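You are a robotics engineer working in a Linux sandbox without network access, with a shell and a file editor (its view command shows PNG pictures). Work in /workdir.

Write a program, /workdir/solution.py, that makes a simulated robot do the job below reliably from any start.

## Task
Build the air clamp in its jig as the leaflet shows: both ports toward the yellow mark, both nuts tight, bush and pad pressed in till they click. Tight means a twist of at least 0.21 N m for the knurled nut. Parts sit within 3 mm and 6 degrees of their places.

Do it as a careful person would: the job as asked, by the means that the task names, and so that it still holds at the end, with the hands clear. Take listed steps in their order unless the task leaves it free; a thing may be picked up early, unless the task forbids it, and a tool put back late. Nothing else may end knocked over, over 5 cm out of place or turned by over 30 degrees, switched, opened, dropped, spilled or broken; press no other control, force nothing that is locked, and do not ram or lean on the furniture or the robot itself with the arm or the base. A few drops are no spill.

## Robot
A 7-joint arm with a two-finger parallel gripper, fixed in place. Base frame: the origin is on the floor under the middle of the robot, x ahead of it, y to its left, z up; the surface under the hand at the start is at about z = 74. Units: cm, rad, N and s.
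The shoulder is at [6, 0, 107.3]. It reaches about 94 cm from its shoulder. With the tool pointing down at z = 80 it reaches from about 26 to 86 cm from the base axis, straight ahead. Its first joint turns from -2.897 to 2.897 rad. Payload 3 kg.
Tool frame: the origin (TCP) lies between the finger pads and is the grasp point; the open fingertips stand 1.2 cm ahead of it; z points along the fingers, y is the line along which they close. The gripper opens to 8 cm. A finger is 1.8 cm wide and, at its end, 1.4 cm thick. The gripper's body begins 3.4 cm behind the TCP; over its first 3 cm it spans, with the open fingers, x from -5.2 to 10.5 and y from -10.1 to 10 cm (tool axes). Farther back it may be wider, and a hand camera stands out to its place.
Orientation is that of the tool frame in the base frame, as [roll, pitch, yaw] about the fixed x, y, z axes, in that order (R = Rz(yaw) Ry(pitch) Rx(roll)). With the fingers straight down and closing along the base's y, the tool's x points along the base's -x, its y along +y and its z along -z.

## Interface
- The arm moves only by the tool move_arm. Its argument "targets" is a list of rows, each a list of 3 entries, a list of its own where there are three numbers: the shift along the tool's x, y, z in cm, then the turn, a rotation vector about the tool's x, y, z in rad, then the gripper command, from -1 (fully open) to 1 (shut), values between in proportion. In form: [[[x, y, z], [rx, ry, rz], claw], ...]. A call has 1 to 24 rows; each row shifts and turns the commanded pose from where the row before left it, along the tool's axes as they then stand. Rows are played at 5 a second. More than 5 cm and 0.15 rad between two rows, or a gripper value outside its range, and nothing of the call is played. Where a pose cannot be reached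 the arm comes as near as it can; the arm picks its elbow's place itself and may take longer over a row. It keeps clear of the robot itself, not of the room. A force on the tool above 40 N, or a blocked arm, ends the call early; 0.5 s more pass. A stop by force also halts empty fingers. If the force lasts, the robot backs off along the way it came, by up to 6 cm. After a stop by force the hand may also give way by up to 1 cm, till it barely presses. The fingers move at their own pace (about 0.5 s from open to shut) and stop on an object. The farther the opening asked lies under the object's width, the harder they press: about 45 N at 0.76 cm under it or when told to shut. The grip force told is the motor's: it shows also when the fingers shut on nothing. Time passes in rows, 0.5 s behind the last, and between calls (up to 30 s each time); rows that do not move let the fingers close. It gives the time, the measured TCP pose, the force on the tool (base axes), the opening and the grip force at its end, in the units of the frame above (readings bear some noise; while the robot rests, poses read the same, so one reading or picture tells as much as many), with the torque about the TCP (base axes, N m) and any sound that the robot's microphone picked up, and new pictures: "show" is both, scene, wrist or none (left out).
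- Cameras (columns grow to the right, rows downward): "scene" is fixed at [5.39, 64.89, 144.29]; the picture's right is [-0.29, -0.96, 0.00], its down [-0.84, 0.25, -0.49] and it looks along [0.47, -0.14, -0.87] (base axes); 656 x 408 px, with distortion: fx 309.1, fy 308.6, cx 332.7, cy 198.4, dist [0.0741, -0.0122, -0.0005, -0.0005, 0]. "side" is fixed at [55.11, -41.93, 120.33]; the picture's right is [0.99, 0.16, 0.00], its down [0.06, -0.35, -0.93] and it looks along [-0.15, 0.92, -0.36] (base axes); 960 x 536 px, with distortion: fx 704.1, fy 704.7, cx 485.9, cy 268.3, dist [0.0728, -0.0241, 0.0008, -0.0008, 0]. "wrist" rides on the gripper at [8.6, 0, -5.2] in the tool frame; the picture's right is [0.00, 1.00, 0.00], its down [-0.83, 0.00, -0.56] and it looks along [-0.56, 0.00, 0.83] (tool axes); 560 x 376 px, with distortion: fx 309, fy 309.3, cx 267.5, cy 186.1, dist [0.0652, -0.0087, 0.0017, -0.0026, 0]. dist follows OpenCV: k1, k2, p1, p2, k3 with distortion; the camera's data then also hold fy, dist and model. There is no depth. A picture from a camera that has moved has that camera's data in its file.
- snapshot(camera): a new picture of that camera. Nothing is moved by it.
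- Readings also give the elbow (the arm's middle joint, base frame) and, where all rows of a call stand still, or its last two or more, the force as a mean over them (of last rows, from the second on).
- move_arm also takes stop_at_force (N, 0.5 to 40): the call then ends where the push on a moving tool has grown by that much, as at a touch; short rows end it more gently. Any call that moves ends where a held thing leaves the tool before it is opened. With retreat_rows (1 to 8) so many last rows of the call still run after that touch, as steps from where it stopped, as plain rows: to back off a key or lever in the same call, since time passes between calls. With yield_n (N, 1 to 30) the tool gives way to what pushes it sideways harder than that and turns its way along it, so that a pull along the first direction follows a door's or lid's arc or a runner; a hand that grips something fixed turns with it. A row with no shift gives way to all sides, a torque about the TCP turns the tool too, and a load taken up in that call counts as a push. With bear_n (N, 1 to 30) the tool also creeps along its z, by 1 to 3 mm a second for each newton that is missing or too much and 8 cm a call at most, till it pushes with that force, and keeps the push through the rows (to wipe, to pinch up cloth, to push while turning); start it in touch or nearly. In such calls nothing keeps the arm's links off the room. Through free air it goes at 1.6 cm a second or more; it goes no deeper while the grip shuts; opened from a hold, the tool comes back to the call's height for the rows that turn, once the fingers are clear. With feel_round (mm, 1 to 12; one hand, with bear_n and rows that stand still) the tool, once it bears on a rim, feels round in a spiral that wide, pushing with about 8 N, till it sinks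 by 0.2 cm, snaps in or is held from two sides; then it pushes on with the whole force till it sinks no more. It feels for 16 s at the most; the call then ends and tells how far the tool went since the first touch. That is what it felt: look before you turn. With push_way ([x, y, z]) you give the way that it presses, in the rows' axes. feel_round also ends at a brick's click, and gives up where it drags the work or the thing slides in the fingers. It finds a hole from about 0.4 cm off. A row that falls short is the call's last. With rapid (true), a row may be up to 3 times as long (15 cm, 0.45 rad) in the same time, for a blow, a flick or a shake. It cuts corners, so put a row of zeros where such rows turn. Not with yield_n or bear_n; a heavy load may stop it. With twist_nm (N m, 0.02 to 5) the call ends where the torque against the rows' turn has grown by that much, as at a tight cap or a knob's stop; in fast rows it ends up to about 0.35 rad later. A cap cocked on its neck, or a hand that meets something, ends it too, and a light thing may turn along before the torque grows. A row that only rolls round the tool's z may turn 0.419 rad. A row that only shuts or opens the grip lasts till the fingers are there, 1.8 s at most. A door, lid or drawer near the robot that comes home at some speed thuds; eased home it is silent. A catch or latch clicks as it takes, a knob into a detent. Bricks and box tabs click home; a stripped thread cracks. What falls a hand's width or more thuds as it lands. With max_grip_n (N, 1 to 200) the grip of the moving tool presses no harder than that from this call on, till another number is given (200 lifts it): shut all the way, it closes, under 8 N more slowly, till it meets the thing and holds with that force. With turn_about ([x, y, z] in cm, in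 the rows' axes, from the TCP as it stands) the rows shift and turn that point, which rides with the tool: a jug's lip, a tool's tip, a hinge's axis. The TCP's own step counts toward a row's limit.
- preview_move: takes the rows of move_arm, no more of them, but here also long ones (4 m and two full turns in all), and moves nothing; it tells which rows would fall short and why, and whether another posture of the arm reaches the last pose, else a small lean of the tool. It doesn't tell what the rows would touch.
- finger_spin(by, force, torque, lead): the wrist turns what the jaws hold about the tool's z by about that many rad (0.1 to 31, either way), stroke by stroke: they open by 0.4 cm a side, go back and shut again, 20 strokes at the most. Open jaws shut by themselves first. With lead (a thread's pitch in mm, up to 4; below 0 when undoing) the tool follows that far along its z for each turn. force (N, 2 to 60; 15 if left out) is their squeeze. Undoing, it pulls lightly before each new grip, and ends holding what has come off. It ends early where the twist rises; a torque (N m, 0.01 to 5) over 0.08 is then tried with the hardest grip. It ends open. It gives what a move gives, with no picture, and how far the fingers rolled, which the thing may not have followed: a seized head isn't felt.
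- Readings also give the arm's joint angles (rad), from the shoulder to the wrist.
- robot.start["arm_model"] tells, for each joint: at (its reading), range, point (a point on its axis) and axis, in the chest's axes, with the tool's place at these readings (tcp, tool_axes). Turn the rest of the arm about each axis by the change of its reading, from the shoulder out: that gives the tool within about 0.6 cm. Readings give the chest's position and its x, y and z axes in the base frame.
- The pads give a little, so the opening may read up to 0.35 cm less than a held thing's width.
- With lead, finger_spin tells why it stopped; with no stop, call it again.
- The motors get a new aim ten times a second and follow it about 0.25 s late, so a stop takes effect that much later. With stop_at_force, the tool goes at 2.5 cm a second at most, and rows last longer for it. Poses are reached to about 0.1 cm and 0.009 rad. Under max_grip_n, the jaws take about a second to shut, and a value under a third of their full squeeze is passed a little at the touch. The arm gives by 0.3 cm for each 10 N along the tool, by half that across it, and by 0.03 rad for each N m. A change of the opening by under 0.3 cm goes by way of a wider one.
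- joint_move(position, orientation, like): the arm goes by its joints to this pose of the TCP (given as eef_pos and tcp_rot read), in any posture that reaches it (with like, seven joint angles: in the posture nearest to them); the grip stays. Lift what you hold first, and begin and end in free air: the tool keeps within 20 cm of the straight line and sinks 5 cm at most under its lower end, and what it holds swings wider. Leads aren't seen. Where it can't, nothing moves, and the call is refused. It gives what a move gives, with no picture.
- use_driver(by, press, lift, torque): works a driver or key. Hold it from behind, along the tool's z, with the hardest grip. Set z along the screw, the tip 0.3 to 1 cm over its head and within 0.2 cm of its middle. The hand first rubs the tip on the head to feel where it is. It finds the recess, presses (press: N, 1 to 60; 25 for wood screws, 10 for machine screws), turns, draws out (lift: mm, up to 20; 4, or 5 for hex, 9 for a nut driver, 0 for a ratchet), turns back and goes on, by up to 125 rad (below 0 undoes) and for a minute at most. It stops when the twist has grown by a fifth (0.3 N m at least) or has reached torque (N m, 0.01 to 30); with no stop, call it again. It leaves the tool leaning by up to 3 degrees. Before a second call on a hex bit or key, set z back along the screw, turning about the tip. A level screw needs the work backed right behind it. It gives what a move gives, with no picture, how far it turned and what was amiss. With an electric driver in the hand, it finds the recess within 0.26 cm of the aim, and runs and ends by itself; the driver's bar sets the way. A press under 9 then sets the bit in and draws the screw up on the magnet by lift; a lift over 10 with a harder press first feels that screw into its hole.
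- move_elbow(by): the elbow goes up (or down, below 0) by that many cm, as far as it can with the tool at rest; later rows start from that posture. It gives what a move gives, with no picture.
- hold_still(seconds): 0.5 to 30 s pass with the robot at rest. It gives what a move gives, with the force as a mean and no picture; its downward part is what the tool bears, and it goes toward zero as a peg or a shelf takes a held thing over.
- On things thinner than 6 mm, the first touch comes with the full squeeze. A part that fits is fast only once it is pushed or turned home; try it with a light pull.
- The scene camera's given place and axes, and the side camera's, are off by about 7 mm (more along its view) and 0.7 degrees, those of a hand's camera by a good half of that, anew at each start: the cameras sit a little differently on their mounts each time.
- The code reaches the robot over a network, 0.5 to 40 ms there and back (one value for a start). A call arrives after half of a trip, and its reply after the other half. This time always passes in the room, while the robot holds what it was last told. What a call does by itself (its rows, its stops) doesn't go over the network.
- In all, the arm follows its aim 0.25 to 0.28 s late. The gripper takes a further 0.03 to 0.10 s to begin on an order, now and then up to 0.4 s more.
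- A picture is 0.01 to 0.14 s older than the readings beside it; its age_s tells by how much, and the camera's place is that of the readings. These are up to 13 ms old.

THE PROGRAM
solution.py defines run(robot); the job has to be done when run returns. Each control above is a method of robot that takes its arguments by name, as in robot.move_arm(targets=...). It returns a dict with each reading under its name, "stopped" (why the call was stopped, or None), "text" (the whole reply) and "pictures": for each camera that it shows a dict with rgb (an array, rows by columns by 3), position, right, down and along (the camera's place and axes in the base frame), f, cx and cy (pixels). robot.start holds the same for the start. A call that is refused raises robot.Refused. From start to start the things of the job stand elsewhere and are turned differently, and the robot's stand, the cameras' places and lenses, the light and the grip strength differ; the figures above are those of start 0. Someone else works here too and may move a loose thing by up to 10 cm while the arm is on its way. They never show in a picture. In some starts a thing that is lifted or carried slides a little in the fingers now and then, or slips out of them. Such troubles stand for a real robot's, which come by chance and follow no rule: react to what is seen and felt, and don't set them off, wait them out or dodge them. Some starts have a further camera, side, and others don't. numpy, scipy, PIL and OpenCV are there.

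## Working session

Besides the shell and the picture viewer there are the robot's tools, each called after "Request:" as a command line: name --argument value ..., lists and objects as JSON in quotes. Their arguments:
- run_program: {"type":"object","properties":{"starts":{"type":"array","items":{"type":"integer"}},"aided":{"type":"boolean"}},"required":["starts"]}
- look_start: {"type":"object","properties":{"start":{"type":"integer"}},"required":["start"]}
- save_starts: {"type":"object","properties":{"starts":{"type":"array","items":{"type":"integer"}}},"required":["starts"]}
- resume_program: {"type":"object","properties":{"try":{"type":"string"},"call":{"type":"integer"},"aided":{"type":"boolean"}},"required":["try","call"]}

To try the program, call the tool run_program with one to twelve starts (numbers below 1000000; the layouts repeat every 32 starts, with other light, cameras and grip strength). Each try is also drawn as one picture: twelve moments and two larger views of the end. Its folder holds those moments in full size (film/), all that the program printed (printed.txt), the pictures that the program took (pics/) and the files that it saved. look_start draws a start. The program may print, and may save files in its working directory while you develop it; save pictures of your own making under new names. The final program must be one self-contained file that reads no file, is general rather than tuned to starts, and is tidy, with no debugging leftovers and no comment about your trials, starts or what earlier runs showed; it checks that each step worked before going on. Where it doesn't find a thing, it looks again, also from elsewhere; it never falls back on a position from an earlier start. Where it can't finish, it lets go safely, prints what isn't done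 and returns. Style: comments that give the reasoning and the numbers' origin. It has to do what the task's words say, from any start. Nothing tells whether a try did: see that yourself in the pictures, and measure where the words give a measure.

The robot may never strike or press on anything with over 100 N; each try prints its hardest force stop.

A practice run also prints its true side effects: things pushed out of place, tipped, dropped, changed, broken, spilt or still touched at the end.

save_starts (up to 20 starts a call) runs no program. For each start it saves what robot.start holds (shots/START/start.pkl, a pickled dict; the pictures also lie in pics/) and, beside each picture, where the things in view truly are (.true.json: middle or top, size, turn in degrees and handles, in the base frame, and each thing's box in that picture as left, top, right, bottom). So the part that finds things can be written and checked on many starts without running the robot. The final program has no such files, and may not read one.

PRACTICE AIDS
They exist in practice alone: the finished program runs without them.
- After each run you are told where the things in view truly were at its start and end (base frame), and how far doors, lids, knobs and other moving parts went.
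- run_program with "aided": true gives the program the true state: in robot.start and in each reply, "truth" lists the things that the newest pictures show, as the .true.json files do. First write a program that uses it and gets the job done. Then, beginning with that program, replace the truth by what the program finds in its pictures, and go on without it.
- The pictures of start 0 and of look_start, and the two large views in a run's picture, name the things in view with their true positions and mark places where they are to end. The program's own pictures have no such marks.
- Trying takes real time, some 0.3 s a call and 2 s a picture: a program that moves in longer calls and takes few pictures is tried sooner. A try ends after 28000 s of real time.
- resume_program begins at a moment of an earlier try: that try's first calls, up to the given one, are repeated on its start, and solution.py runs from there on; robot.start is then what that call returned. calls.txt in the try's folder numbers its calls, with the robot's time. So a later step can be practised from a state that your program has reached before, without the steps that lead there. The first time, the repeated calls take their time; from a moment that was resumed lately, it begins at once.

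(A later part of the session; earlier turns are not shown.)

```bash
cd /workdir; cat src/a_geometry.py src/b_vision.py
```

```text
"""Builds the air clamp in its jig, in the leaflet's order.

Everything is located with the wrist camera, by fitting the parts' outlines to its pictures. The
camera's mounting error is first calibrated on the jig. Each part is looked at before it is
gripped, measured again in the fingers, lowered by feel and checked once it is let go.
Units: cm, rad, N. Part sizes were measured in calibrated close-ups of the parts.
"""
import re
from contextlib import suppress
from functools import cached_property, partial
from itertools import chain, islice, product

import cv2
import numpy as np
from scipy.spatial.transform import Rotation

UP = np.array([0.0, 0.0, 1.0])
BENCH_Z = 74.0                               # given; refined by the calibration
SHOULDER = np.array([6.0, 0.0, 107.3])       # given
TIP, PAD_HALF, PALM = 1.2, 0.9, 3.4          # given: fingertips ahead, half a finger, body behind


class Trouble(Exception):
    """The job cannot go on."""


class Mishap(Trouble):
    """A step went wrong in a way that a fresh look and another try may mend."""


# ------------------------------------------------------------------------------------ geometry

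def rotation(vector):
    return Rotation.from_rotvec(vector).as_matrix()


def turn_z(angle):
    c, s = np.cos(angle), np.sin(angle)
    return np.array([[c, -s, 0.0], [s, c, 0.0], [0.0, 0.0, 1.0]])


def wrap(angle):
    return (angle + np.pi) % (2 * np.pi) - np.pi


def polar(angle, radius=1.0):
    return np.array([radius * np.cos(angle), radius * np.sin(angle), 0.0])


def unit(vectors):
    return vectors / np.linalg.norm(vectors, axis=-1, keepdims=True)


def bearing(point):
    """Direction of a point as seen from the shoulder."""
    return np.arctan2(point[1] - SHOULDER[1], point[0] - SHOULDER[0])


def apart(a, b):
    """Horizontal distance."""
    return float(np.hypot(a[0] - b[0], a[1] - b[1]))


class Pose:
    """A rigid transform: place p and axes R (as columns)."""

    def __init__(self, p=(0.0, 0.0, 0.0), R=np.eye(3)):
        self.p, self.R = np.array(p, float), np.array(R, float)

    def __matmul__(self, other):
        return Pose(self.apply(other.p), self.R @ other.R)

    def inverse(self):
        return Pose(-self.p @ self.R, self.R.T)

    def apply(self, points):
        return np.asarray(points, float) @ self.R.T + self.p

    def local(self, points):
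        return (np.asarray(points, float) - self.p) @ self.R

    def shifted(self, by):
        return Pose(self.p + by, self.R)

    def nudged(self, twist):
        """Shifted by twist[:3] and turned about its own origin by twist[3:], in the outer axes."""
        return Pose(self.p + twist[:3], rotation(twist[3:]) @ self.R)

    def resembles(self, other):
        """Within 1.5 cm and 0.25 rad: too like it to fare any better."""
        turn = Rotation.from_matrix(self.R @ other.R.T).magnitude()
        return np.linalg.norm(self.p - other.p) < 1.5 and turn < 0.25

    @property
    def yaw(self):
        return np.arctan2(self.R[1, 0], self.R[0, 0])

    @property
    def tilt(self):
        return np.arccos(np.clip(self.R[2, 2], -1.0, 1.0))


def standing(x, y, z, yaw=0.0):
    return Pose((x, y, z), turn_z(yaw))


def tool_axes(heading, lean=0.0):
    """Fingers down with the camera looking toward `heading`; `lean` tips them that way too."""
    return turn_z(heading) @ rotation([0.0, -lean, 0.0]) @ np.diag([-1.0, 1.0, -1.0])


def heading_of(R):
    return np.arctan2(-R[0, 1], R[1, 1])


# -------------------------------------------------------------------------------------- shapes

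class Shape:
    """A rigid thing made of upright tubes and boxes, with the edges that a picture shows of it.

    tubes: (x, y, bore radius, radius, z0, z1, chamfer); boxes: (x0, x1, y0, y1, z0, z1).
    dark_boxes show their outline only; of blank_boxes no edge is used.
    circles (x, y, z, radius) and marks are further level edges.
    """

    def __init__(self, tubes=(), boxes=(), dark_boxes=(), blank_boxes=(), circles=(), marks=(),
                 spacing=0.25):
        self.tubes = np.array(tubes, float).reshape(-1, 7)
        self.boxes = np.array([*boxes, *dark_boxes, *blank_boxes], float).reshape(-1, 6)
        self.spacing = spacing
        curves = [self._line(a, b) for a, b in marks]
        curves += [self._circle(*circle) for circle in circles]
        self._rims = [(*self._circle(x, y, z, r), facing, end, chamfer)
                      for x, y, bore, radius, z0, z1, chamfer in self.tubes
                      for z, end in ((z0, -1), (z1, 1)) for r, facing in ((radius, 1), (bore, -1)) if r]
        for box in boxes:
            curves += [self._line(a, b) for a, b, _, _ in self._box_edges(box)]
        self._fixed = curves
        self._dark = [(self._line(a, b), a, n, m)
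                      for box in dark_boxes for a, b, n, m in self._box_edges(box)]
        corners = [(x + s * r, y + s * r, z) for x, y, _, r, z0, z1, _ in self.tubes
                   for s, z in ((-1, z0), (1, z1))]
        corners += [tuple(box[k::2]) for box in self.boxes for k in (0, 1)]
        corners += [end for mark in marks for end in mark]
        self.low, self.high = np.min(corners, axis=0), np.max(corners, axis=0)
        self.middle = (self.low + self.high) / 2
        self.reach = np.linalg.norm(self.high - self.low) / 2

    def _line(self, a, b):
        a, b = np.array(a, float), np.array(b, float)
        length = np.linalg.norm(b - a)
        count = max(2, int(length / (1.6 * self.spacing)))
        share = (np.arange(count)[:, None] + 1.0) / (count + 1)
        return a + share * (b - a), np.tile((b - a) / length, (count, 1))

    def _circle(self, x, y, z, radius):
        count = int(np.clip(2 * np.pi * radius / self.spacing, 14, 44))
        a = np.linspace(0, 2 * np.pi, count, endpoint=False)
        return (np.c_[x + radius * np.cos(a), y + radius * np.sin(a), np.full(count, z)],
                np.c_[-np.sin(a), np.cos(a), np.zeros(count)])

    @staticmethod
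    def _box_edges(box):
        """Each edge of some length, with the normals of the two faces that meet in it."""
        span, axes = np.reshape(box, (3, 2)).astype(float), np.eye(3)
        for k in range(3):
            if span[k, 1] - span[k, 0] < 0.95:
                continue
            i, j = (k + 1) % 3, (k + 2) % 3
            for u in (0, 1):
                for v in (0, 1):
                    base = axes[i] * span[i, u] + axes[j] * span[j, v]
                    yield (base + axes[k] * span[k, 0], base + axes[k] * span[k, 1],
                           axes[i] * (2 * u - 1), axes[j] * (2 * v - 1))

    def edges(self, eye):
        """Points and tangents of the edges that `eye` sees, all in the shape's own axes."""
        curves = list(self._fixed)
        curves += [line for line, a, n, m in self._dark if ((eye - a) @ n) * ((eye - a) @ m) < 0]
        for corner, tangents, facing, end, chamfer in self._rims:
            # A chamfered rim has two edges. It shows at the one that is its outline, else between them.
            wall = facing * np.cross(tangents, UP)
            to_wall, to_end = ((eye - corner) * wall).sum(1), (eye - corner)[:, 2] * end
            to_chamfer = to_wall + to_end
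            share = np.where(to_chamfer * to_end < 0, 1.0, np.where(to_chamfer * to_wall < 0, 0.0, 0.5))[:, None]
            shown = (to_wall > 0) | (to_end > 0)
            curves.append(((corner - chamfer * (share * wall + (1 - share) * end * UP))[shown], tangents[shown]))
        for x, y, _, radius, z0, z1, chamfer in self.tubes:
            distance = np.hypot(eye[0] - x, eye[1] - y)
            if z1 - z0 > 0.85 and distance > 1.5 * radius:
                toward, off = np.arctan2(eye[1] - y, eye[0] - x), np.arccos(radius / distance)
                for side in (-1, 1):
                    foot = np.array([x, y, 0.0]) + polar(toward + side * off, radius)
                    curves.append(self._line(foot + UP * (z0 + chamfer), foot + UP * (z1 - chamfer)))
        points, tangents = (np.vstack(c) for c in zip(*curves))
        shown = ~self.hides(points, eye, own=True)
        return points[shown], tangents[shown]

    @cached_property
    def spheres(self):
        """The surface as spheres (x, y, z, radius), for keeping the hand clear of it."""
        def spaced(a, b, step=0.6):
            return np.linspace(a, b, int((b - a) / step) + 2)

        found = []
        for x, y, _, radius, z0, z1, _ in self.tubes:
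            if radius < 0.7:
                found += [(x, y, z, radius) for z in spaced(z0, z1 - radius / 2, 0.4)]
            else:
                found += [(x + radius * np.cos(a), y + radius * np.sin(a), z, 0.0)
                          for a in spaced(0, 2 * np.pi, 0.6 / radius)[1:] for z in spaced(z0, z1, 1.0)]
                found.append((x, y, z1, 0.0))
        for x0, x1, y0, y1, z0, z1 in self.boxes:
            found += [(x, y, z1, 0.0) for x in spaced(x0, x1, 0.9) for y in spaced(y0, y1, 0.9)]
        return np.array(found)

    def laid(self, place, R):
        """The pose, turned by R, with its middle over `place` and its lowest point at that height."""
        return Pose([*(place - R @ self.middle)[:2], place[2] + self.depth(R)], R)

    def depth(self, R):
        """How far it reaches below its origin when it is turned by R."""
        corners = [rim[0] for rim in self._rims] + [list(product(*box.reshape(3, 2))) for box in self.boxes]
        return -(np.vstack(corners) @ R[2]).min()

    def hides(self, points, eye, own=False):
        """Which points have this shape between them and the eye.

        For its own edges the shape is taken a little thinner, for other things a little thicker,
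        so that no edge is looked for right beside the outline of something in front.
        """
        ray = eye - points
        ray = np.where(np.abs(ray) < 1e-9, 1e-9, ray)
        hidden = np.zeros(len(points), bool)
        for x, y, bore, radius, z0, z1, chamfer in self.tubes:
            grow = -(0.02 + chamfer) if own else 0.12
            ends = (np.array([[z0 - min(grow, 0)], [z1 + grow]]) - points[:, 2]) / ray[:, 2]
            t0, t1 = np.clip(ends.min(0), 0, 1), np.clip(ends.max(0), 0, 1)
            start, flat = points[:, :2] - (x, y), ray[:, :2]
            nearest = np.clip(-(start * flat).sum(1) / (flat * flat).sum(1), t0, t1)
            r = [np.hypot(*(start + t[:, None] * flat).T) for t in (nearest, t0, t1)]
            hit = (t1 > t0) & (r[0] < radius + grow)
            hidden |= hit & (np.maximum(r[1], r[2]) > bore - grow) if bore else hit
        for box in self.boxes:
            grow = -0.02 if own else 0.12
            a, b = (box[0::2] - grow - points) / ray, (box[1::2] + grow - points) / ray
            hidden |= np.maximum(np.minimum(a, b).max(1), 0) < np.minimum(np.maximum(a, b).min(1), 1)
        return hidden


def outline(x0, x1, y0, y1, z):
    corners = [(x0, y0, z), (x1, y0, z), (x1, y1, z), (x0, y1, z)]
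    return [(corners[k], corners[k - 1]) for k in range(4)]


def mirrored(x0, x1, *rest):
    return [(x0, x1, *rest), (-x1, -x0, *rest)]


# A part's origin is the middle of its underside. The ports, and the jig's yellow mark, lie at -y.
TIE = 4.4                                    # tie rods either side of the axis
PLATE = 1.0                                  # thickness of the jig's plate
BOSS = 0.6                                   # how far the front block's boss reaches into the barrel
SHAPES = {
    "jig": Shape(
        dark_boxes=mirrored(5.6, 6.6, -1.8, 1.8, PLATE, 1.7) + mirrored(2.8, 5.2, 2.6, 3.6, PLATE, 1.7)
        + mirrored(2.8, 5.2, -3.6, -2.6, PLATE, 1.7),
        blank_boxes=[(-9.15, 9.15, -5.75, 4.75, 0, PLATE)],
        marks=outline(-3.0, 3.0, -5.73, -4.2, PLATE) + outline(-9.14, 9.14, -5.74, 4.74, PLATE)),
    "rear block": Shape(
        boxes=[(-5.48, 5.48, -2.48, 2.48, 0, 1.97)], blank_boxes=[(-0.7, 0.7, -4.2, -2.5, 0.4, 1.8)],
        tubes=[(0, 0, 0, 1.95, 1.97, 2.55, 0.12), (0, 0, 0, 0.52, 2.55, 3.2, 0.1),
               (TIE, 0, 0, 0.38, 1.97, 13.2, 0.12), (-TIE, 0, 0, 0.38, 1.97, 13.2, 0.12)]),
    "front block": Shape(
        boxes=[(-5.48, 5.48, -2.48, 2.48, BOSS, 2.58)], blank_boxes=[(-0.7, 0.7, -4.2, -2.5, 0.8, 2.3)],
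        tubes=[(0, 0, 0, 1.95, 0, BOSS, 0.12)],
        circles=[(0, 0, 2.58, 1.01), (TIE, 0, 2.58, 0.56), (-TIE, 0, 2.58, 0.56)]),
    "ring": Shape(tubes=[(0, 0, 0.62, 1.5, 0, 0.8, 0.08)], spacing=0.2),
    "barrel": Shape(tubes=[(0, 0, 2.1, 2.35, 0, 8.0, 0.04)]),
    "piston": Shape(tubes=[(0, 0, 0, 1.95, 0, 1.55, 0.08), (0, 0, 0, 0.58, 1.55, 12.6, 0.16)],
                    circles=[(0, 0, 12.6, 0.42)]),
    "spacer": Shape(tubes=[(0, 0, 0.68, 1.19, 0, 2.0, 0.03)], spacing=0.2),
    "bush": Shape(tubes=[(0, 0, 0, 0.9, 0, 1.37, 0.04), (0, 0, 0.68, 1.3, 1.37, 2.3, 0.05)],
                  circles=[(0, 0, 0, 0.61)], spacing=0.2),
    "washer": Shape(tubes=[(0, 0, 0.44, 1.15, 0, 0.4, 0.04)], spacing=0.15),
    "nut": Shape(tubes=[(0, 0, 0, 0.86, 0, 0.86, 0.09), (0, 0, 0.42, 1.43, 0.86, 1.8, 0.04)],
                 circles=[(0, 0, 0, 0.41)], spacing=0.2),
    "pad": Shape(tubes=[(0, 0, 0, 1.05, 1.3, 2.0, 0.0), (0, 0, 0, 1.29, 0, 1.81, 0.04)],
                 circles=[(0, 0, 0, 0.62)], spacing=0.2),
    "holder": Shape(
        dark_boxes=[(-4.18, 4.18, -1.78, 1.78, 0, 0.78)], blank_boxes=mirrored(1.75, 2.65, -0.45, 0.45, 0.78, 2.3),
        circles=[(2.2, 0, 2.33, 0.38), (-2.2, 0, 2.33, 0.38)]),
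}
# The tilts at which a round part can come to rest: one for each side of its profile's convex hull.
FLAT, OVER = np.pi / 2, np.pi
RESTS = {"ring": (0, FLAT), "barrel": (0, FLAT), "piston": (0, 1.69), "spacer": (0, FLAT), "washer": (0, FLAT),
         "bush": (0, 1.28, FLAT, OVER), "nut": (0, 0.98, FLAT, OVER), "pad": (0, FLAT, OVER)}
ASKEW = 0.15                                 # from this tilt on a part counts as fallen
# The level faces that a dropped part may land on: half length, half width, height.
FACES = {"jig": (9.15, 5.25, PLATE), "rear block": (5.5, 2.5, 1.97), "front block": (5.5, 2.5, 2.58),
         "barrel": (2.9, 2.9, 8.0), "holder": (4.2, 1.8, 0.78)}


def finger_boxes(opening):
    """Both fingers in the tool's axes: the given tip, and the thicker shank behind it."""
    w = opening / 2
    boxes = [(-PAD_HALF, PAD_HALF, w, w + 1.45, -0.7, TIP), (-1.05, 1.05, w + 0.1, w + 2.0, -1.6, -0.7),
             (-1.05, 1.05, w + 0.1, w + 2.65, -PALM, -1.6)]
    return boxes + [(x0, x1, -y1, -y0, z0, z1) for x0, x1, y0, y1, z0, z1 in boxes]


class Part:
    """A thing of the job. Its pose is in the base frame, or in the tool's while it is held."""

    def __init__(self, kind, pose, peg=None):
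        self.kind, self.shape, self.pose = kind, SHAPES[kind], pose
        self.held = False
        self.fitted = False                  # built into the clamp
        self.lodged = False                  # lying where no grip gets at it
        self.peg = peg                       # for a washer on the holder: its place along it
< truncated lines 321-576 >
...art.held:
                part.pose = Pose().nudged((twist.reshape(2, 3) @ part.pose.R.T).ravel()) @ part.pose
            else:
                part.pose = part.pose.nudged(twist)
        views[0].mount.pose = views[0].mount.pose.nudged(twists[-6:])


def tally(part, views, others=()):
    """Outline points that the pictures bear out, those looked for, and the share of it that is in view."""
    hits = count = seen = 0
    for view in views:
        # One pixel may be off, or at close range the 0.7 mm that the outlines are good to.
        slack = np.clip(0.07 * view.focal[0] / np.linalg.norm(part.world(view.tool).p - view.camera.p), 1.0, 2.0)
        match = Match(part, view, others, slack + 1.0)
        if match.count:
            hits += (match.found & (np.abs(match.offset) < slack)).sum()
            count += match.count
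            seen = max(seen, match.share)
    return hits, count, seen


def support(part, views, others=()):
    """Share of the part's visible outline that the pictures bear out, and how much of it is in view.

    Glare and shadow take up to a third of a true outline, and stray edges can fake about a third;
    the thresholds on this share lie between the two.
    """
    hits, count, seen = tally(part, views, others)
    return hits / max(count, 1), seen


def refit(part, views, others, freedom, search):
    """Fits a part that may have been disturbed, and returns its support.

    A fit finds only what is near, so a block that fits badly is tried from further off as well:
    turned about its upright, and in the hand also tipped between the pads or slid along its tie rod.
    """
    def trial(guess):
        part.pose = guess
        fit([part], views, others, freedom, search)
        return support(part, views, others)[0], part.pose

    pivot, upright = Pose() if part.held else Pose(part.pose.p), part.pose.R[:, 2]
    steps = [np.r_[0, 0, 0, 0.08 * upright], np.r_[0, 0, 0, 0, 0.08, 0], np.r_[0.3 * upright, 0, 0, 0]]
    best = trial(part.pose)
    for step in (steps if part.held else steps[:1]) * 2:
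        if best[0] < 0.75 and part.kind not in RESTS:
            guesses = [pivot.nudged(k * step) @ pivot.inverse() @ best[1] for k in range(-4, 5)]
            best = max(best, *map(trial, guesses), key=lambda entry: entry[0])
    score, part.pose = best
    return score


class Plan:
    """A square grid on the bench."""

    def __init__(self, middle, half, cell):
        self.cell, self.corner, self.size = cell, np.array(middle[:2], float) - half, int(2 * half / cell)
        self.xy = self.corner + cell * np.stack(np.meshgrid(*[np.arange(self.size)] * 2), -1)

    def cells(self, points):
        """Rows and columns of the points; those outside go to the border."""
        index = np.clip(np.rint((points[..., :2] - self.corner) / self.cell), 0, self.size - 1).astype(int)
        return index[..., 1], index[..., 0]

    def at(self, z, stride=1):
        xy = self.xy[::stride, ::stride]
        return np.dstack([xy, np.full(xy.shape[:2], z)])

    def peaks(self, votes, views, z, blur):
        """The places with the most votes for each view that shows them, best first: (votes, x, y)."""
        cover = 0.7 + sum(view.inside(view.project(self.at(z, 8)), 0).astype(np.float32) for view in views)
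        votes[[0, -1]] = votes[:, [0, -1]] = 0
        score = cv2.GaussianBlur(votes, (0, 0), blur / self.cell) / cv2.resize(cover, votes.shape)
        rows, columns = np.nonzero((score > 0) & (score == cv2.dilate(score, np.ones((9, 9), np.uint8))))
        return sorted(zip(score[rows, columns], *self.xy[rows, columns].T), reverse=True)


def colours(image):
    """Masks of the job's colours in a white-balanced picture, by ratios that shading leaves alone."""
    r, g, b = np.moveaxis(image + 0.02, -1, 0)
    yellowish = (r < 1.45 * g) & (r > 0.95 * g) & (g > 1.28 * b)
    return {
        "blue": (b > 1.45 * r) & (b > 1.08 * g),
        "red": (r > 2.1 * g) & (g < 1.45 * b),
        "orange": (r > 1.45 * g) & (g > 1.45 * b),
        "yellow": yellowish & (g > 1.65 * b),        # green to blue is 2.1 for the mark and 1.4 for brass
        "brass": yellowish & (g <= 1.65 * b),
        "black": np.maximum(np.maximum(r, g), b) < 0.36,
    }


def find_jig(view, bench_z):
    """The jig, if this view shows it: a yellow strip of the mark's size with the fences beside it."""
    best, best_score = None, 0.5
    for middle, length, width, angle in view.patches("yellow", bench_z + PLATE, 5):
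        if not (4.5 < length < 7.5 and 0.9 < width < 2.6):
            continue
        for yaw in (angle + side + off for side in (0, np.pi) for off in (-0.07, 0, 0.07)):
            jig = Part("jig", standing(*(middle + polar(yaw + np.pi / 2, 4.96)[:2]), bench_z, yaw))
            fit([jig], [view], freedom=(1, 1, 0.7, 0, 0, 0.2), radii=(4, 4, 3, 2, 1.5))
            score, seen = support(jig, [view])
            if score > best_score and seen > 0.6:
                best, best_score = jig, score
    return best


def rim_candidates(kind, views, plan, bench_z, count):
    """Places where the views agree on circles like this part's level rims (a Hough vote)."""
    _, _, bore, radius, _, top, chamfer = SHAPES[kind].tubes[0 if kind == "piston" else -1]
    rims = [radius - chamfer / 2] + [bore + chamfer / 2] * bool(bore)
    votes = np.zeros((plan.size, plan.size), np.float32)
    for view in views:
        places, normals, lengths = view.edges_on(bench_z + top)
        for r in rims:
            for side in (-1, 1):
                np.add.at(votes, plan.cells(places + side * r * normals), lengths / r)
    return [Part(kind, standing(x, y, bench_z)) for _, x, y in plan.peaks(votes, views, bench_z + top, 0.16)[:count]]


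def patch_candidates(kind, views, bench_z):
    """Patches of the colour and about the size of a block or of the washers' holder."""
    x0, x1, y0, y1, _, top = SHAPES[kind].boxes[0]
    tried = []
    for view in views:
        for gap in (3, 11):                          # the wider one bridges a tie rod in front
            for middle, length, width, angle in view.patches(TINT[kind], bench_z + top, gap):
                sized = -0.9 < length - (x1 - x0) < 2.5 and -0.9 < width - (y1 - y0) < 2.5
                if sized and all(apart(middle, other) > 0.5 for other in tried):
                    tried.append(middle)
                    yield Part(kind, standing(*middle, bench_z, angle))


TINT = {"rear block": "blue", "front block": "blue", "holder": "black", "ring": "orange", "pad": "red",
        "washer": "black", "nut": "brass", "bush": "brass", "spacer": None, "barrel": None, "piston": None}


def spots_of(part):
    """Points that show the part's colour from any side: on a block's top, or deep in a round part's body."""
    if len(part.shape.boxes):
        _, x1, _, y1, _, z = part.shape.boxes[0]
        return part.pose.apply([(x * x1, y * y1, z) for x in (-0.85, -0.55, 0.55, 0.85) for y in (-0.75, 0.75)])
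    _, _, bore, radius, z0, z1, _ = part.shape.tubes[0 if part.kind == "piston" else -1]
    ring = [polar(k * np.pi / 6, (max(bore, 0.5) + radius) / 2) for k in range(12)]
    return part.pose.apply(ring + UP * (z0 + z1) / 2)


def tinted(part, views, others=()):
    """Whether a part at rest has its kind's colour; glare may whiten metal in some of the views."""
    spots = spots_of(part)
    found = [view.sample(view.project(spots[shown])) for view in views
             if (shown := view.clear(spots, view.screens(part, others))).any()]
    if not found:
        return False
    shares = {name: mask.mean() for name, mask in colours(np.vstack(found)).items()}
    if TINT[part.kind]:
        return shares[TINT[part.kind]] > 0.3
    return sum(shares.values()) < 0.25


def embedded(part, known):
    """Whether a guess runs through a known part: then it has been fitted to that part's edges."""
    spots = spots_of(part)
    return any(other.shape.hides(local := other.pose.local(spots), local + 0.001, own=True).any() for other in known)


def find_port(block, views, others):
    """Turns the block's pose round if the port's blue collar shows more at its +y than at its -y."""
    middle = block.shape.boxes[1, 4:].mean()
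    collar = np.array([[(0.55 * np.cos(a), y, middle + 0.55 * np.sin(a)) for y in np.linspace(3.85, 4.3, 5)]
                       for a in np.linspace(0.6, np.pi - 0.6, 7)])
    evidence = 0.0
    for side in (-1, 1):
        levels = []
        for view in views:
            pose, eye = block.world(view.tool), view.camera.p
            points = pose.apply(collar * (1, side, 1))
            # Where the block lies before or behind the spot, its own blue would be taken for a collar.
            beyond = pose.local(points[:, 0] + 0.2 * (points[:, 0] - eye))
            body = Shape(blank_boxes=block.shape.boxes[:1] + (-0.2, 0.2) * 3)
            shown = view.clear(points[:, 2], view.screens(block, others))
            shown &= ~body.hides(beyond, pose.local(eye))
            if shown.sum() > 2:
                r, _, b = np.moveaxis(view.sample(view.project(points[shown])), -1, 0)
                levels.append(((b - r) / (b + r + 0.1)).max(1).mean())
        evidence -= side * (np.median(levels) - 0.06 if levels else 0.0)
    if evidence < 0:
        block.pose = block.pose @ standing(0, 0, 0, np.pi)


def find_parts(kinds, views, plan, bench_z, known, least=0.55):
    """One part for each entry of `kinds`, as far as the views show them; best borne out first."""
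    scored = []
    for kind in set(kinds):
        if len(SHAPES[kind].boxes):
            candidates = patch_candidates(kind, views, bench_z)
        else:
            candidates = rim_candidates(kind, views, plan, bench_z, 8)
        for part in candidates:
            near = [view for view in views if view.inside(view.project(part.pose.p), -20)]
            if any(overlap(part, other) for other in known) or not tinted(part, near, known):
                continue
            fit([part], near, known, search=8 if len(part.shape.boxes) else 0)
            score, seen = support(part, near, known)
            if score > least and seen > 0.6 and tinted(part, near, known):
                scored.append((score, part))
    found, wanted = [], list(kinds)
    for _, part in sorted(scored, key=lambda entry: -entry[0]):
        if part.kind in wanted and not any(overlap(part, other) for other in [*known, *found]):
            wanted.remove(part.kind)
            found.append(part)
            if part.kind.endswith("block"):
                find_port(part, views, [*known, *found])
    return found


def overlap(a, b):
    """Whether either part's middle lies within the other's footprint."""
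    def within(part, point):
        return (np.abs(part.pose.local(point) - part.shape.middle) < (part.shape.high - part.shape.low) / 2)[:2].all()
    return not (a.held or b.held) and (within(a, b.pose.p) or within(b, a.pose.p))


def stray_places(kind, views, plan, floors, known):
    """Places on the level floors where edges gather that no known part explains, the likeliest first."""
    shape, found = SHAPES[kind], []
    if TINT[kind] not in (None, "black"):            # a bright colour stands out in front of anything else
        known = [other for other in known if TINT.get(other.kind) == TINT[kind]]
    for floor, allowed in floors:
        z = floor + min(shape.high[0], shape.high[2])            # about the height of its outline, however it lies
        votes = np.zeros((plan.size, plan.size), np.float32)
        for view in views:
            pixels, _, weights = view.edge_pixels
            tints = view.edge_tints                  # the yellow mark and its lettering are no part
            weights = weights * ~tints["yellow"] * tints.get(TINT[kind], True)
            points = view.onto(pixels, z)
            stray = view.clear(view.onto(pixels, floor + 0.15), known) & allowed(points)
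            lengths = weights * np.linalg.norm(points - view.camera.p, axis=1)
            np.add.at(votes, plan.cells(points[stray]), lengths[stray])
        found += [(*peak, floor) for peak in plan.peaks(votes, views, z, 0.5 * shape.reach)[:9]]
    return [np.array(peak[1:]) for peak in sorted(found, reverse=True)]


def resting(kind, place, tilt, azimuth):
    return Part(kind, SHAPES[kind].laid(place, turn_z(azimuth) @ rotation([0.0, tilt, 0.0])))


def tilted_guesses(kind, places, tilts):
    """The part at each place and tilt; turned in steps that move its ends by about 8 mm."""
    count = int(8 * SHAPES[kind].reach)
    return [resting(kind, place, tilt, 2 * np.pi * k / count)
            for place in places for tilt in tilts for k in range(1 if tilt in (0, OVER) else count)]


def best_guess(guesses, views, known, freedom):
    """Fits the guesses; returns the best and the share of its outline that the close views bear out.

    Points borne out count for it and the others against it: by their share alone, a guess that
    leaves out a bore which is plain to see would do as well as the right one.
    """
    def merit(part):
        hits, count, seen = tally(part, views, known)
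        return 2 * hits - count if seen > 0.55 else -np.inf

    for part in guesses:
        fit([part], views, known, (2, 2, 0, 0, 0, 0.3), search=int(6 + 3 * part.shape.reach), radii=(4, 3))
    guesses = sorted(guesses, key=merit)[-8:]
    for part in guesses * 2:
        fit([part], views, known, freedom, search=3)
    likely = [part for part in guesses if merit(part) > 0 and tinted(part, views, known) and not embedded(part, known)]
    best = max(likely, key=merit, default=None)
    return best, support(best, views, known)[0] if best else 0.0


def recognise_block(guess, views, known):
    """The block near a guess, if it lies about the right way up on whatever it has landed on."""
    tilts = [(0, 0, 0), (0.35, 0, 0), (-0.35, 0, 0), (0, 0.2, 0), (0, -0.2, 0)]
    guesses = [Part(guess.kind, patch.pose @ Pose(R=rotation(tilt))) for rise in (0.5, 1.7)
               for patch in patch_candidates(guess.kind, views, guess.pose.p[2] + rise)
               for tilt in tilts if apart(patch.pose.p, guess.pose.p) < 6.0]
    block, score = best_guess(guesses, views, known, PROPPED)
    if score < 0.6:
        return None
    find_port(block, views, known)
    return block


def recognise(guess, places, views, known):
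    """The round part near a guess or at one of the places: at rest on its floor, or else propped on something."""
    kind = guess.kind
    part, score = best_guess([guess] + tilted_guesses(kind, places, RESTS[kind]), views, known, ON_BENCH)
    if score < 0.8:
        tilts = np.arange(0.5, max(RESTS[kind]), 0.55)
        guesses = tilted_guesses(kind, places, tilts) + ([Part(kind, part.pose)] if part else [])
        propped, better = best_guess(guesses, views, known, PROPPED)
        if better > max(score + 0.1, 0.65):          # with more freedom it has to fit plainly better
            return propped
    return part if score > 0.55 else None
```

```bash
cd /workdir; sed -n 318,344p src/a_geometry.py; sed -n 1,235p src/b_vision.py
```

```text
        self.fitted = False                  # built into the clamp
        self.lodged = False                  # lying where no grip gets at it
        self.peg = peg                       # for a washer on the holder: its place along it

    def world(self, tool):
        return tool @ self.pose if self.held else self.pose

    @property
    def top(self):
        return self.pose.p[2] + self.shape.high[2]

    @property
    def floor(self):
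        return self.pose.p[2] - self.shape.depth(self.pose.R)

    @property
    def middle(self):
        return self.pose.apply(self.shape.middle)

    @property
    def azimuth(self):
        """The way that its axis points when it lies."""
        return np.arctan2(self.pose.R[1, 2], self.pose.R[0, 2])

    def spheres(self, pose=None):
        spheres = self.shape.spheres
        return np.c_[(pose or self.pose).apply(spheres[:, :3]), spheres[:, 3]]


# -------------------------------------------------------------------------------------- vision

FAINT_EDGE = 0.035        # contrast per pixel (bench = 1) that stands clear of grain and soft shadows
CLEAR_EDGE = 0.12         # from this contrast on an edge counts in full


class Mount:
    """Where the wrist camera sits on the tool; shared by all views, so calibrating updates them."""

    def __init__(self, reading):
        picture = reading["pictures"]["wrist"]
        axes = np.c_[picture["right"], picture["down"], picture["along"]]
        camera = Pose(picture["position"], Rotation.from_matrix(axes).as_matrix())
        self.pose = tool_pose(reading).inverse() @ camera


def tool_pose(reading):
    return Pose(reading["eef_pos"], Rotation.from_euler("xyz", reading["tcp_rot"]).as_matrix())


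class View:
    """One wrist picture with the tool's pose at that moment."""

    def __init__(self, reading, mount, held=None):
        picture = reading["pictures"]["wrist"]
        self.mount, self.tool = mount, tool_pose(reading)
        self.carried = [Part(held.kind, held.world(self.tool))] if held else []
        self.fingers = Shape(blank_boxes=finger_boxes(reading["opening"]))
        self.focal = np.array([picture["f"], picture["fy"]])
        self.centre = np.array([picture["cx"], picture["cy"]])
        self.distortion = picture["dist"]
        image = cv2.GaussianBlur(picture["rgb"].astype(np.float32), (0, 0), 0.6)
        # Most of the brighter pixels show the grey bench: they set white balance and exposure.
        sample = image[::4, ::4].reshape(-1, 3)
        level = sample.sum(1)
        bench = np.median(sample[level >= np.percentile(level, 55)], axis=0)
        self.image = image / bench.astype(np.float32)
        self.size = np.array(image.shape[1::-1])
        # The colour structure tensor: squared contrast per pixel across any direction.
        gx, gy = (cv2.Sobel(self.image, -1, *order) / 8 for order in ((1, 0), (0, 1)))
        self.tensor = np.dstack([(gx * gx).sum(2), (gx * gy).sum(2), (gy * gy).sum(2)])

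    @property
    def camera(self):
        return self.tool @ self.mount.pose

    def project(self, points):
        """Pixels of base-frame points; what lies behind or far beside the camera goes off-picture."""
        q = self.camera.local(points)
        depth = np.maximum(q[..., 2], 1e-3)
        x, y = np.clip(q[..., 0] / depth, -1.6, 1.6), np.clip(q[..., 1] / depth, -1.6, 1.6)
        k1, k2, p1, p2, _ = self.distortion
        r2 = x * x + y * y
        radial = 1 + k1 * r2 + k2 * r2 * r2
        bent = np.stack([x * radial + 2 * p1 * x * y + p2 * (r2 + 2 * x * x),
                         y * radial + 2 * p2 * x * y + p1 * (r2 + 2 * y * y)], -1)
        return bent * self.focal + self.centre

    def onto(self, pixels, z):
        """Where the rays through these pixels meet the level plane at height z."""
        camera = self.camera
        ideal = cv2.undistortPoints(((pixels - self.centre) / self.focal)[:, None], np.eye(3),
                                    np.array(self.distortion))[:, 0]
        rays = np.c_[ideal, np.ones(len(ideal))] @ camera.R.T
        return camera.p + rays * ((z - camera.p[2]) / np.minimum(rays[:, 2], -0.05))[:, None]

    @cached_property
    def edge_pixels(self):
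        """The picture's edges: pixels, directions along them and weights."""
        xx, xy, yy = np.moveaxis(self.tensor, -1, 0)
        angle = 0.5 * np.arctan2(2 * xy, xx - yy)
        contrast = np.sqrt((xx + yy + np.hypot(xx - yy, 2 * xy)) / 2)
        dx, dy = ((1000 * contrast * f(angle)).astype(np.int16) for f in (np.cos, np.sin))
        v, u = np.nonzero(cv2.Canny(dx, dy, 1000 * FAINT_EDGE, 1500 * FAINT_EDGE, L2gradient=True))
        along = np.c_[-np.sin(angle[v, u]), np.cos(angle[v, u])]
        return np.c_[u, v].astype(float), along, np.minimum(contrast[v, u] / CLEAR_EDGE, 1.0)

    @cached_property
    def edge_tints(self):
        """For each colour, which of the edge pixels have it within two pixels."""
        u, v = self.edge_pixels[0].astype(int).T
        return {name: cv2.dilate(mask.astype(np.uint8), np.ones((5, 5), np.uint8))[v, u] > 0
                for name, mask in colours(self.image).items()}

    def edges_on(self, z):
        """The edges as if they lay at height z: places, unit normals and weighted lengths."""
        pixels, along, weight = self.edge_pixels
        places = self.onto(pixels, z)[:, :2]
        steps = self.onto(pixels + along, z)[:, :2] - places
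        length = np.linalg.norm(steps, axis=1)
        near = length < 0.35                         # farther off, a pixel is too coarse to tell
        return places[near], (steps[:, ::-1] * (-1, 1) / length[:, None])[near], (weight * length)[near]

    def patches(self, colour, z, gap):
        """Middle, length, width and direction of each patch of a colour, laid at height z."""
        kernel = cv2.getStructuringElement(cv2.MORPH_ELLIPSE, (gap, gap))
        mask = cv2.morphologyEx(colours(self.image)[colour].astype(np.uint8), cv2.MORPH_CLOSE, kernel)
        for contour in cv2.findContours(mask, cv2.RETR_EXTERNAL, cv2.CHAIN_APPROX_NONE)[0]:
            if len(contour) > 12:
                outline = self.onto(contour[:, 0].astype(float), z)[:, :2].astype(np.float32)
                middle, (a, b), angle = cv2.minAreaRect(outline)
                yield np.array(middle), max(a, b), min(a, b), np.radians(angle) + (a < b) * np.pi / 2

    def best_shift(self, pixels, normals, reach):
        """The shift, of up to `reach` pixels, that puts most of an outline on edges."""
        steps = np.arange(-reach, reach + 1)
        shifts = np.stack(np.meshgrid(steps, steps), -1).reshape(-1, 2)
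        at = np.clip(np.rint(pixels).astype(int) + shifts[:, None], 0, self.size - 1)
        nx, ny = normals.T
        across = (self.tensor[at[..., 1], at[..., 0]] * np.c_[nx * nx, 2 * nx * ny, ny * ny]).sum(2)
        merit = np.tanh(np.sqrt(np.abs(across)) / CLEAR_EDGE).mean(1)
        return shifts[np.argmax(merit - 0.04 * (shifts ** 2).sum(1) / reach ** 2)]

    def inside(self, pixels, margin=4):
        return ((pixels > margin) & (pixels < self.size - 1 - margin)).all(-1)

    def screens(self, part, others):
        """What may hide the part: the others, and whatever else the hand held at the time."""
        return [other for other in others if other is not part and not other.held] + self.carried * (not part.held)

    def clear(self, points, others=()):
        """Which points are in the picture and hidden neither by the fingers nor by other parts."""
        eye = self.camera.p
        shown = self.inside(self.project(points))
        if not shown.any():
            return shown
        shown &= ~self.fingers.hides(self.tool.local(points), self.tool.local(eye))
        rays = points - eye
        rays /= np.linalg.norm(rays, axis=1)[:, None]
        for other in others:
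            pose = other.world(self.tool)
            middle = pose.apply(other.shape.middle) - eye
            if (middle @ middle - (rays @ middle) ** 2).min() < (other.shape.reach + 0.3) ** 2:
                shown &= ~other.shape.hides(pose.local(points), pose.local(eye))
        return shown

    def sample(self, pixels, mode=cv2.INTER_LINEAR):
        grid = np.asarray(pixels, np.float32).reshape(len(pixels), -1, 2)
        values = cv2.remap(self.image, grid[..., 0], grid[..., 1], mode, borderMode=cv2.BORDER_REPLICATE)
        return values.reshape(*np.shape(pixels)[:-1], 3)

    def edge_offsets(self, pixels, normals, radius):
        """Distance along each normal to the likeliest edge within `radius` pixels, and its contrast."""
        step = 0.5
        t = np.arange(-radius - 1.0, radius + 1.01, step)
        line = pixels[:, None] + t[None, :, None] * normals[:, None]
        profile = self.sample(line, cv2.INTER_CUBIC)
        slope, t = np.linalg.norm(profile[:, 2:] - profile[:, :-2], axis=2), t[1:-1]
        peak = (slope[:, 1:-1] >= slope[:, :-2]) & (slope[:, 1:-1] > slope[:, 2:])
        merit = np.sqrt(slope[:, 1:-1]) * peak * np.exp(-0.8 * (t[1:-1] / radius) ** 2)
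        rows, k = np.arange(len(pixels)), merit.argmax(1) + 1
        a, b, c = slope[rows, k - 1], slope[rows, k], slope[rows, k + 1]
        offset = t[k] + step * np.clip(0.5 * (a - c) / (a - 2 * b + c - 1e-9), -1, 1)
        return offset, b * peak[rows, k - 1]


ON_BENCH = (1.0, 1.0, 0, 0, 0, 0.2)          # how free a fit is in x, y, z and the turns about them
PROPPED = (0.5, 0.5, 0.5, 0.3, 0.3, 0.3)


class Match:
    """A part's visible edge points in one view, and how far the picture's edges lie from them."""

    def __init__(self, part, view, others, radius, search=0):
        pose, camera = part.world(view.tool), view.camera
        points, tangents = part.shape.edges(pose.local(camera.p))
        points, tangents = pose.apply(points), tangents @ pose.R.T
        shown = view.clear(points, view.screens(part, others))
        self.share = shown.mean() if len(shown) else 0.0
        self.count = int(shown.sum())
        self.points = points[shown]
        if not self.count:
            return
        self.pixels = view.project(self.points)
        along = view.project(self.points + 0.01 * tangents[shown]) - self.pixels
        normals = along[:, ::-1] * (-1, 1) / (np.linalg.norm(along, axis=1)[:, None] + 1e-12)
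        shift = view.best_shift(self.pixels, normals, search) if search else np.zeros(2)
        self.offset, contrast = view.edge_offsets(self.pixels + shift, normals, radius)
        self.offset += normals @ shift
        self.found = contrast > FAINT_EDGE
        self.weight = self.found * np.minimum(contrast / CLEAR_EDGE, 1.0)
        # Pixels moved along the normal for each cm that a point moves in the base frame.
        q = camera.local(self.points)
        flat = normals * view.focal / q[:, 2:]
        self.gradient = np.c_[flat, -(flat * q[:, :2]).sum(1) / q[:, 2]] @ camera.R.T

    def jacobian(self, frame, origin):
        """Pixels per unit of a twist about `origin`, given in the axes `frame`."""
        return np.c_[self.gradient @ frame, np.cross(self.points - origin, self.gradient) @ frame]


def fit(parts, views, others=(), freedom=ON_BENCH, search=6, radii=(3, 3, 2, 1.5, 1.5), mount_freedom=None):
    """Moves the parts until their outlines lie on the pictures' edges (robust Gauss-Newton).

    `freedom` is the spread expected about the first guess; 0 holds that coordinate. In the first
    round each outline is sought as a whole within `search` pixels, so that it cannot settle on a
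    neighbouring edge. With `mount_freedom` the camera's mount is fitted along with the parts.
    """
    spread = np.concatenate([freedom] * len(parts) + [mount_freedom or (0,) * 6]).astype(float)
    free, moved = np.flatnonzero(spread), np.zeros(len(spread))
    for radius in radii:
        blocks, offsets, weights = [], [], []
        for k, part in enumerate(parts):
            for view in views:
                match = Match(part, view, others, radius, search)
                if match.count < 6:
                    continue
                block = np.zeros((match.count, len(spread)))
                # A held part moves along its own axes and turns about the TCP; any other in the base's axes.
                frame = (part.world(view.tool).R, view.tool.p) if part.held else (np.eye(3), part.pose.p)
                block[:, 6 * k:6 * k + 6] = match.jacobian(*frame)
                block[:, -6:] = -match.jacobian(view.tool.R, view.camera.p)
                blocks.append(block[:, free])
                offsets.append(match.offset)
                weights.append(match.weight)
        if not blocks:
            return
        J, offset, weight = np.vstack(blocks), np.concatenate(offsets), np.concatenate(weights)
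        # Neighbouring edge points share their errors, so each counts as if it were 1.5 px unsure.
        prior, step = (1.5 / spread[free]) ** 2, np.zeros(len(free))
        for scale in (radius + 2 * search, radius + search / 2, radius / 2, radius / 3, radius / 3):
            w = weight / (1 + ((offset - J @ step) / scale) ** 2) ** 2
            step = np.linalg.solve(J.T @ (J * w[:, None]) + np.diag(prior),
                                   J.T @ (w * offset) - prior * moved[free])
        twists = np.zeros(len(spread))
        twists[free] = step
        moved, search = moved + twists, 0
        for k, part in enumerate(parts):
            twist = twists[6 * k:6 * k + 6]
            if part.held:
                part.pose = Pose().nudged((twist.reshape(2, 3) @ part.pose.R.T).ravel()) @ part.pose
            else:
                part.pose = part.pose.nudged(twist)
```

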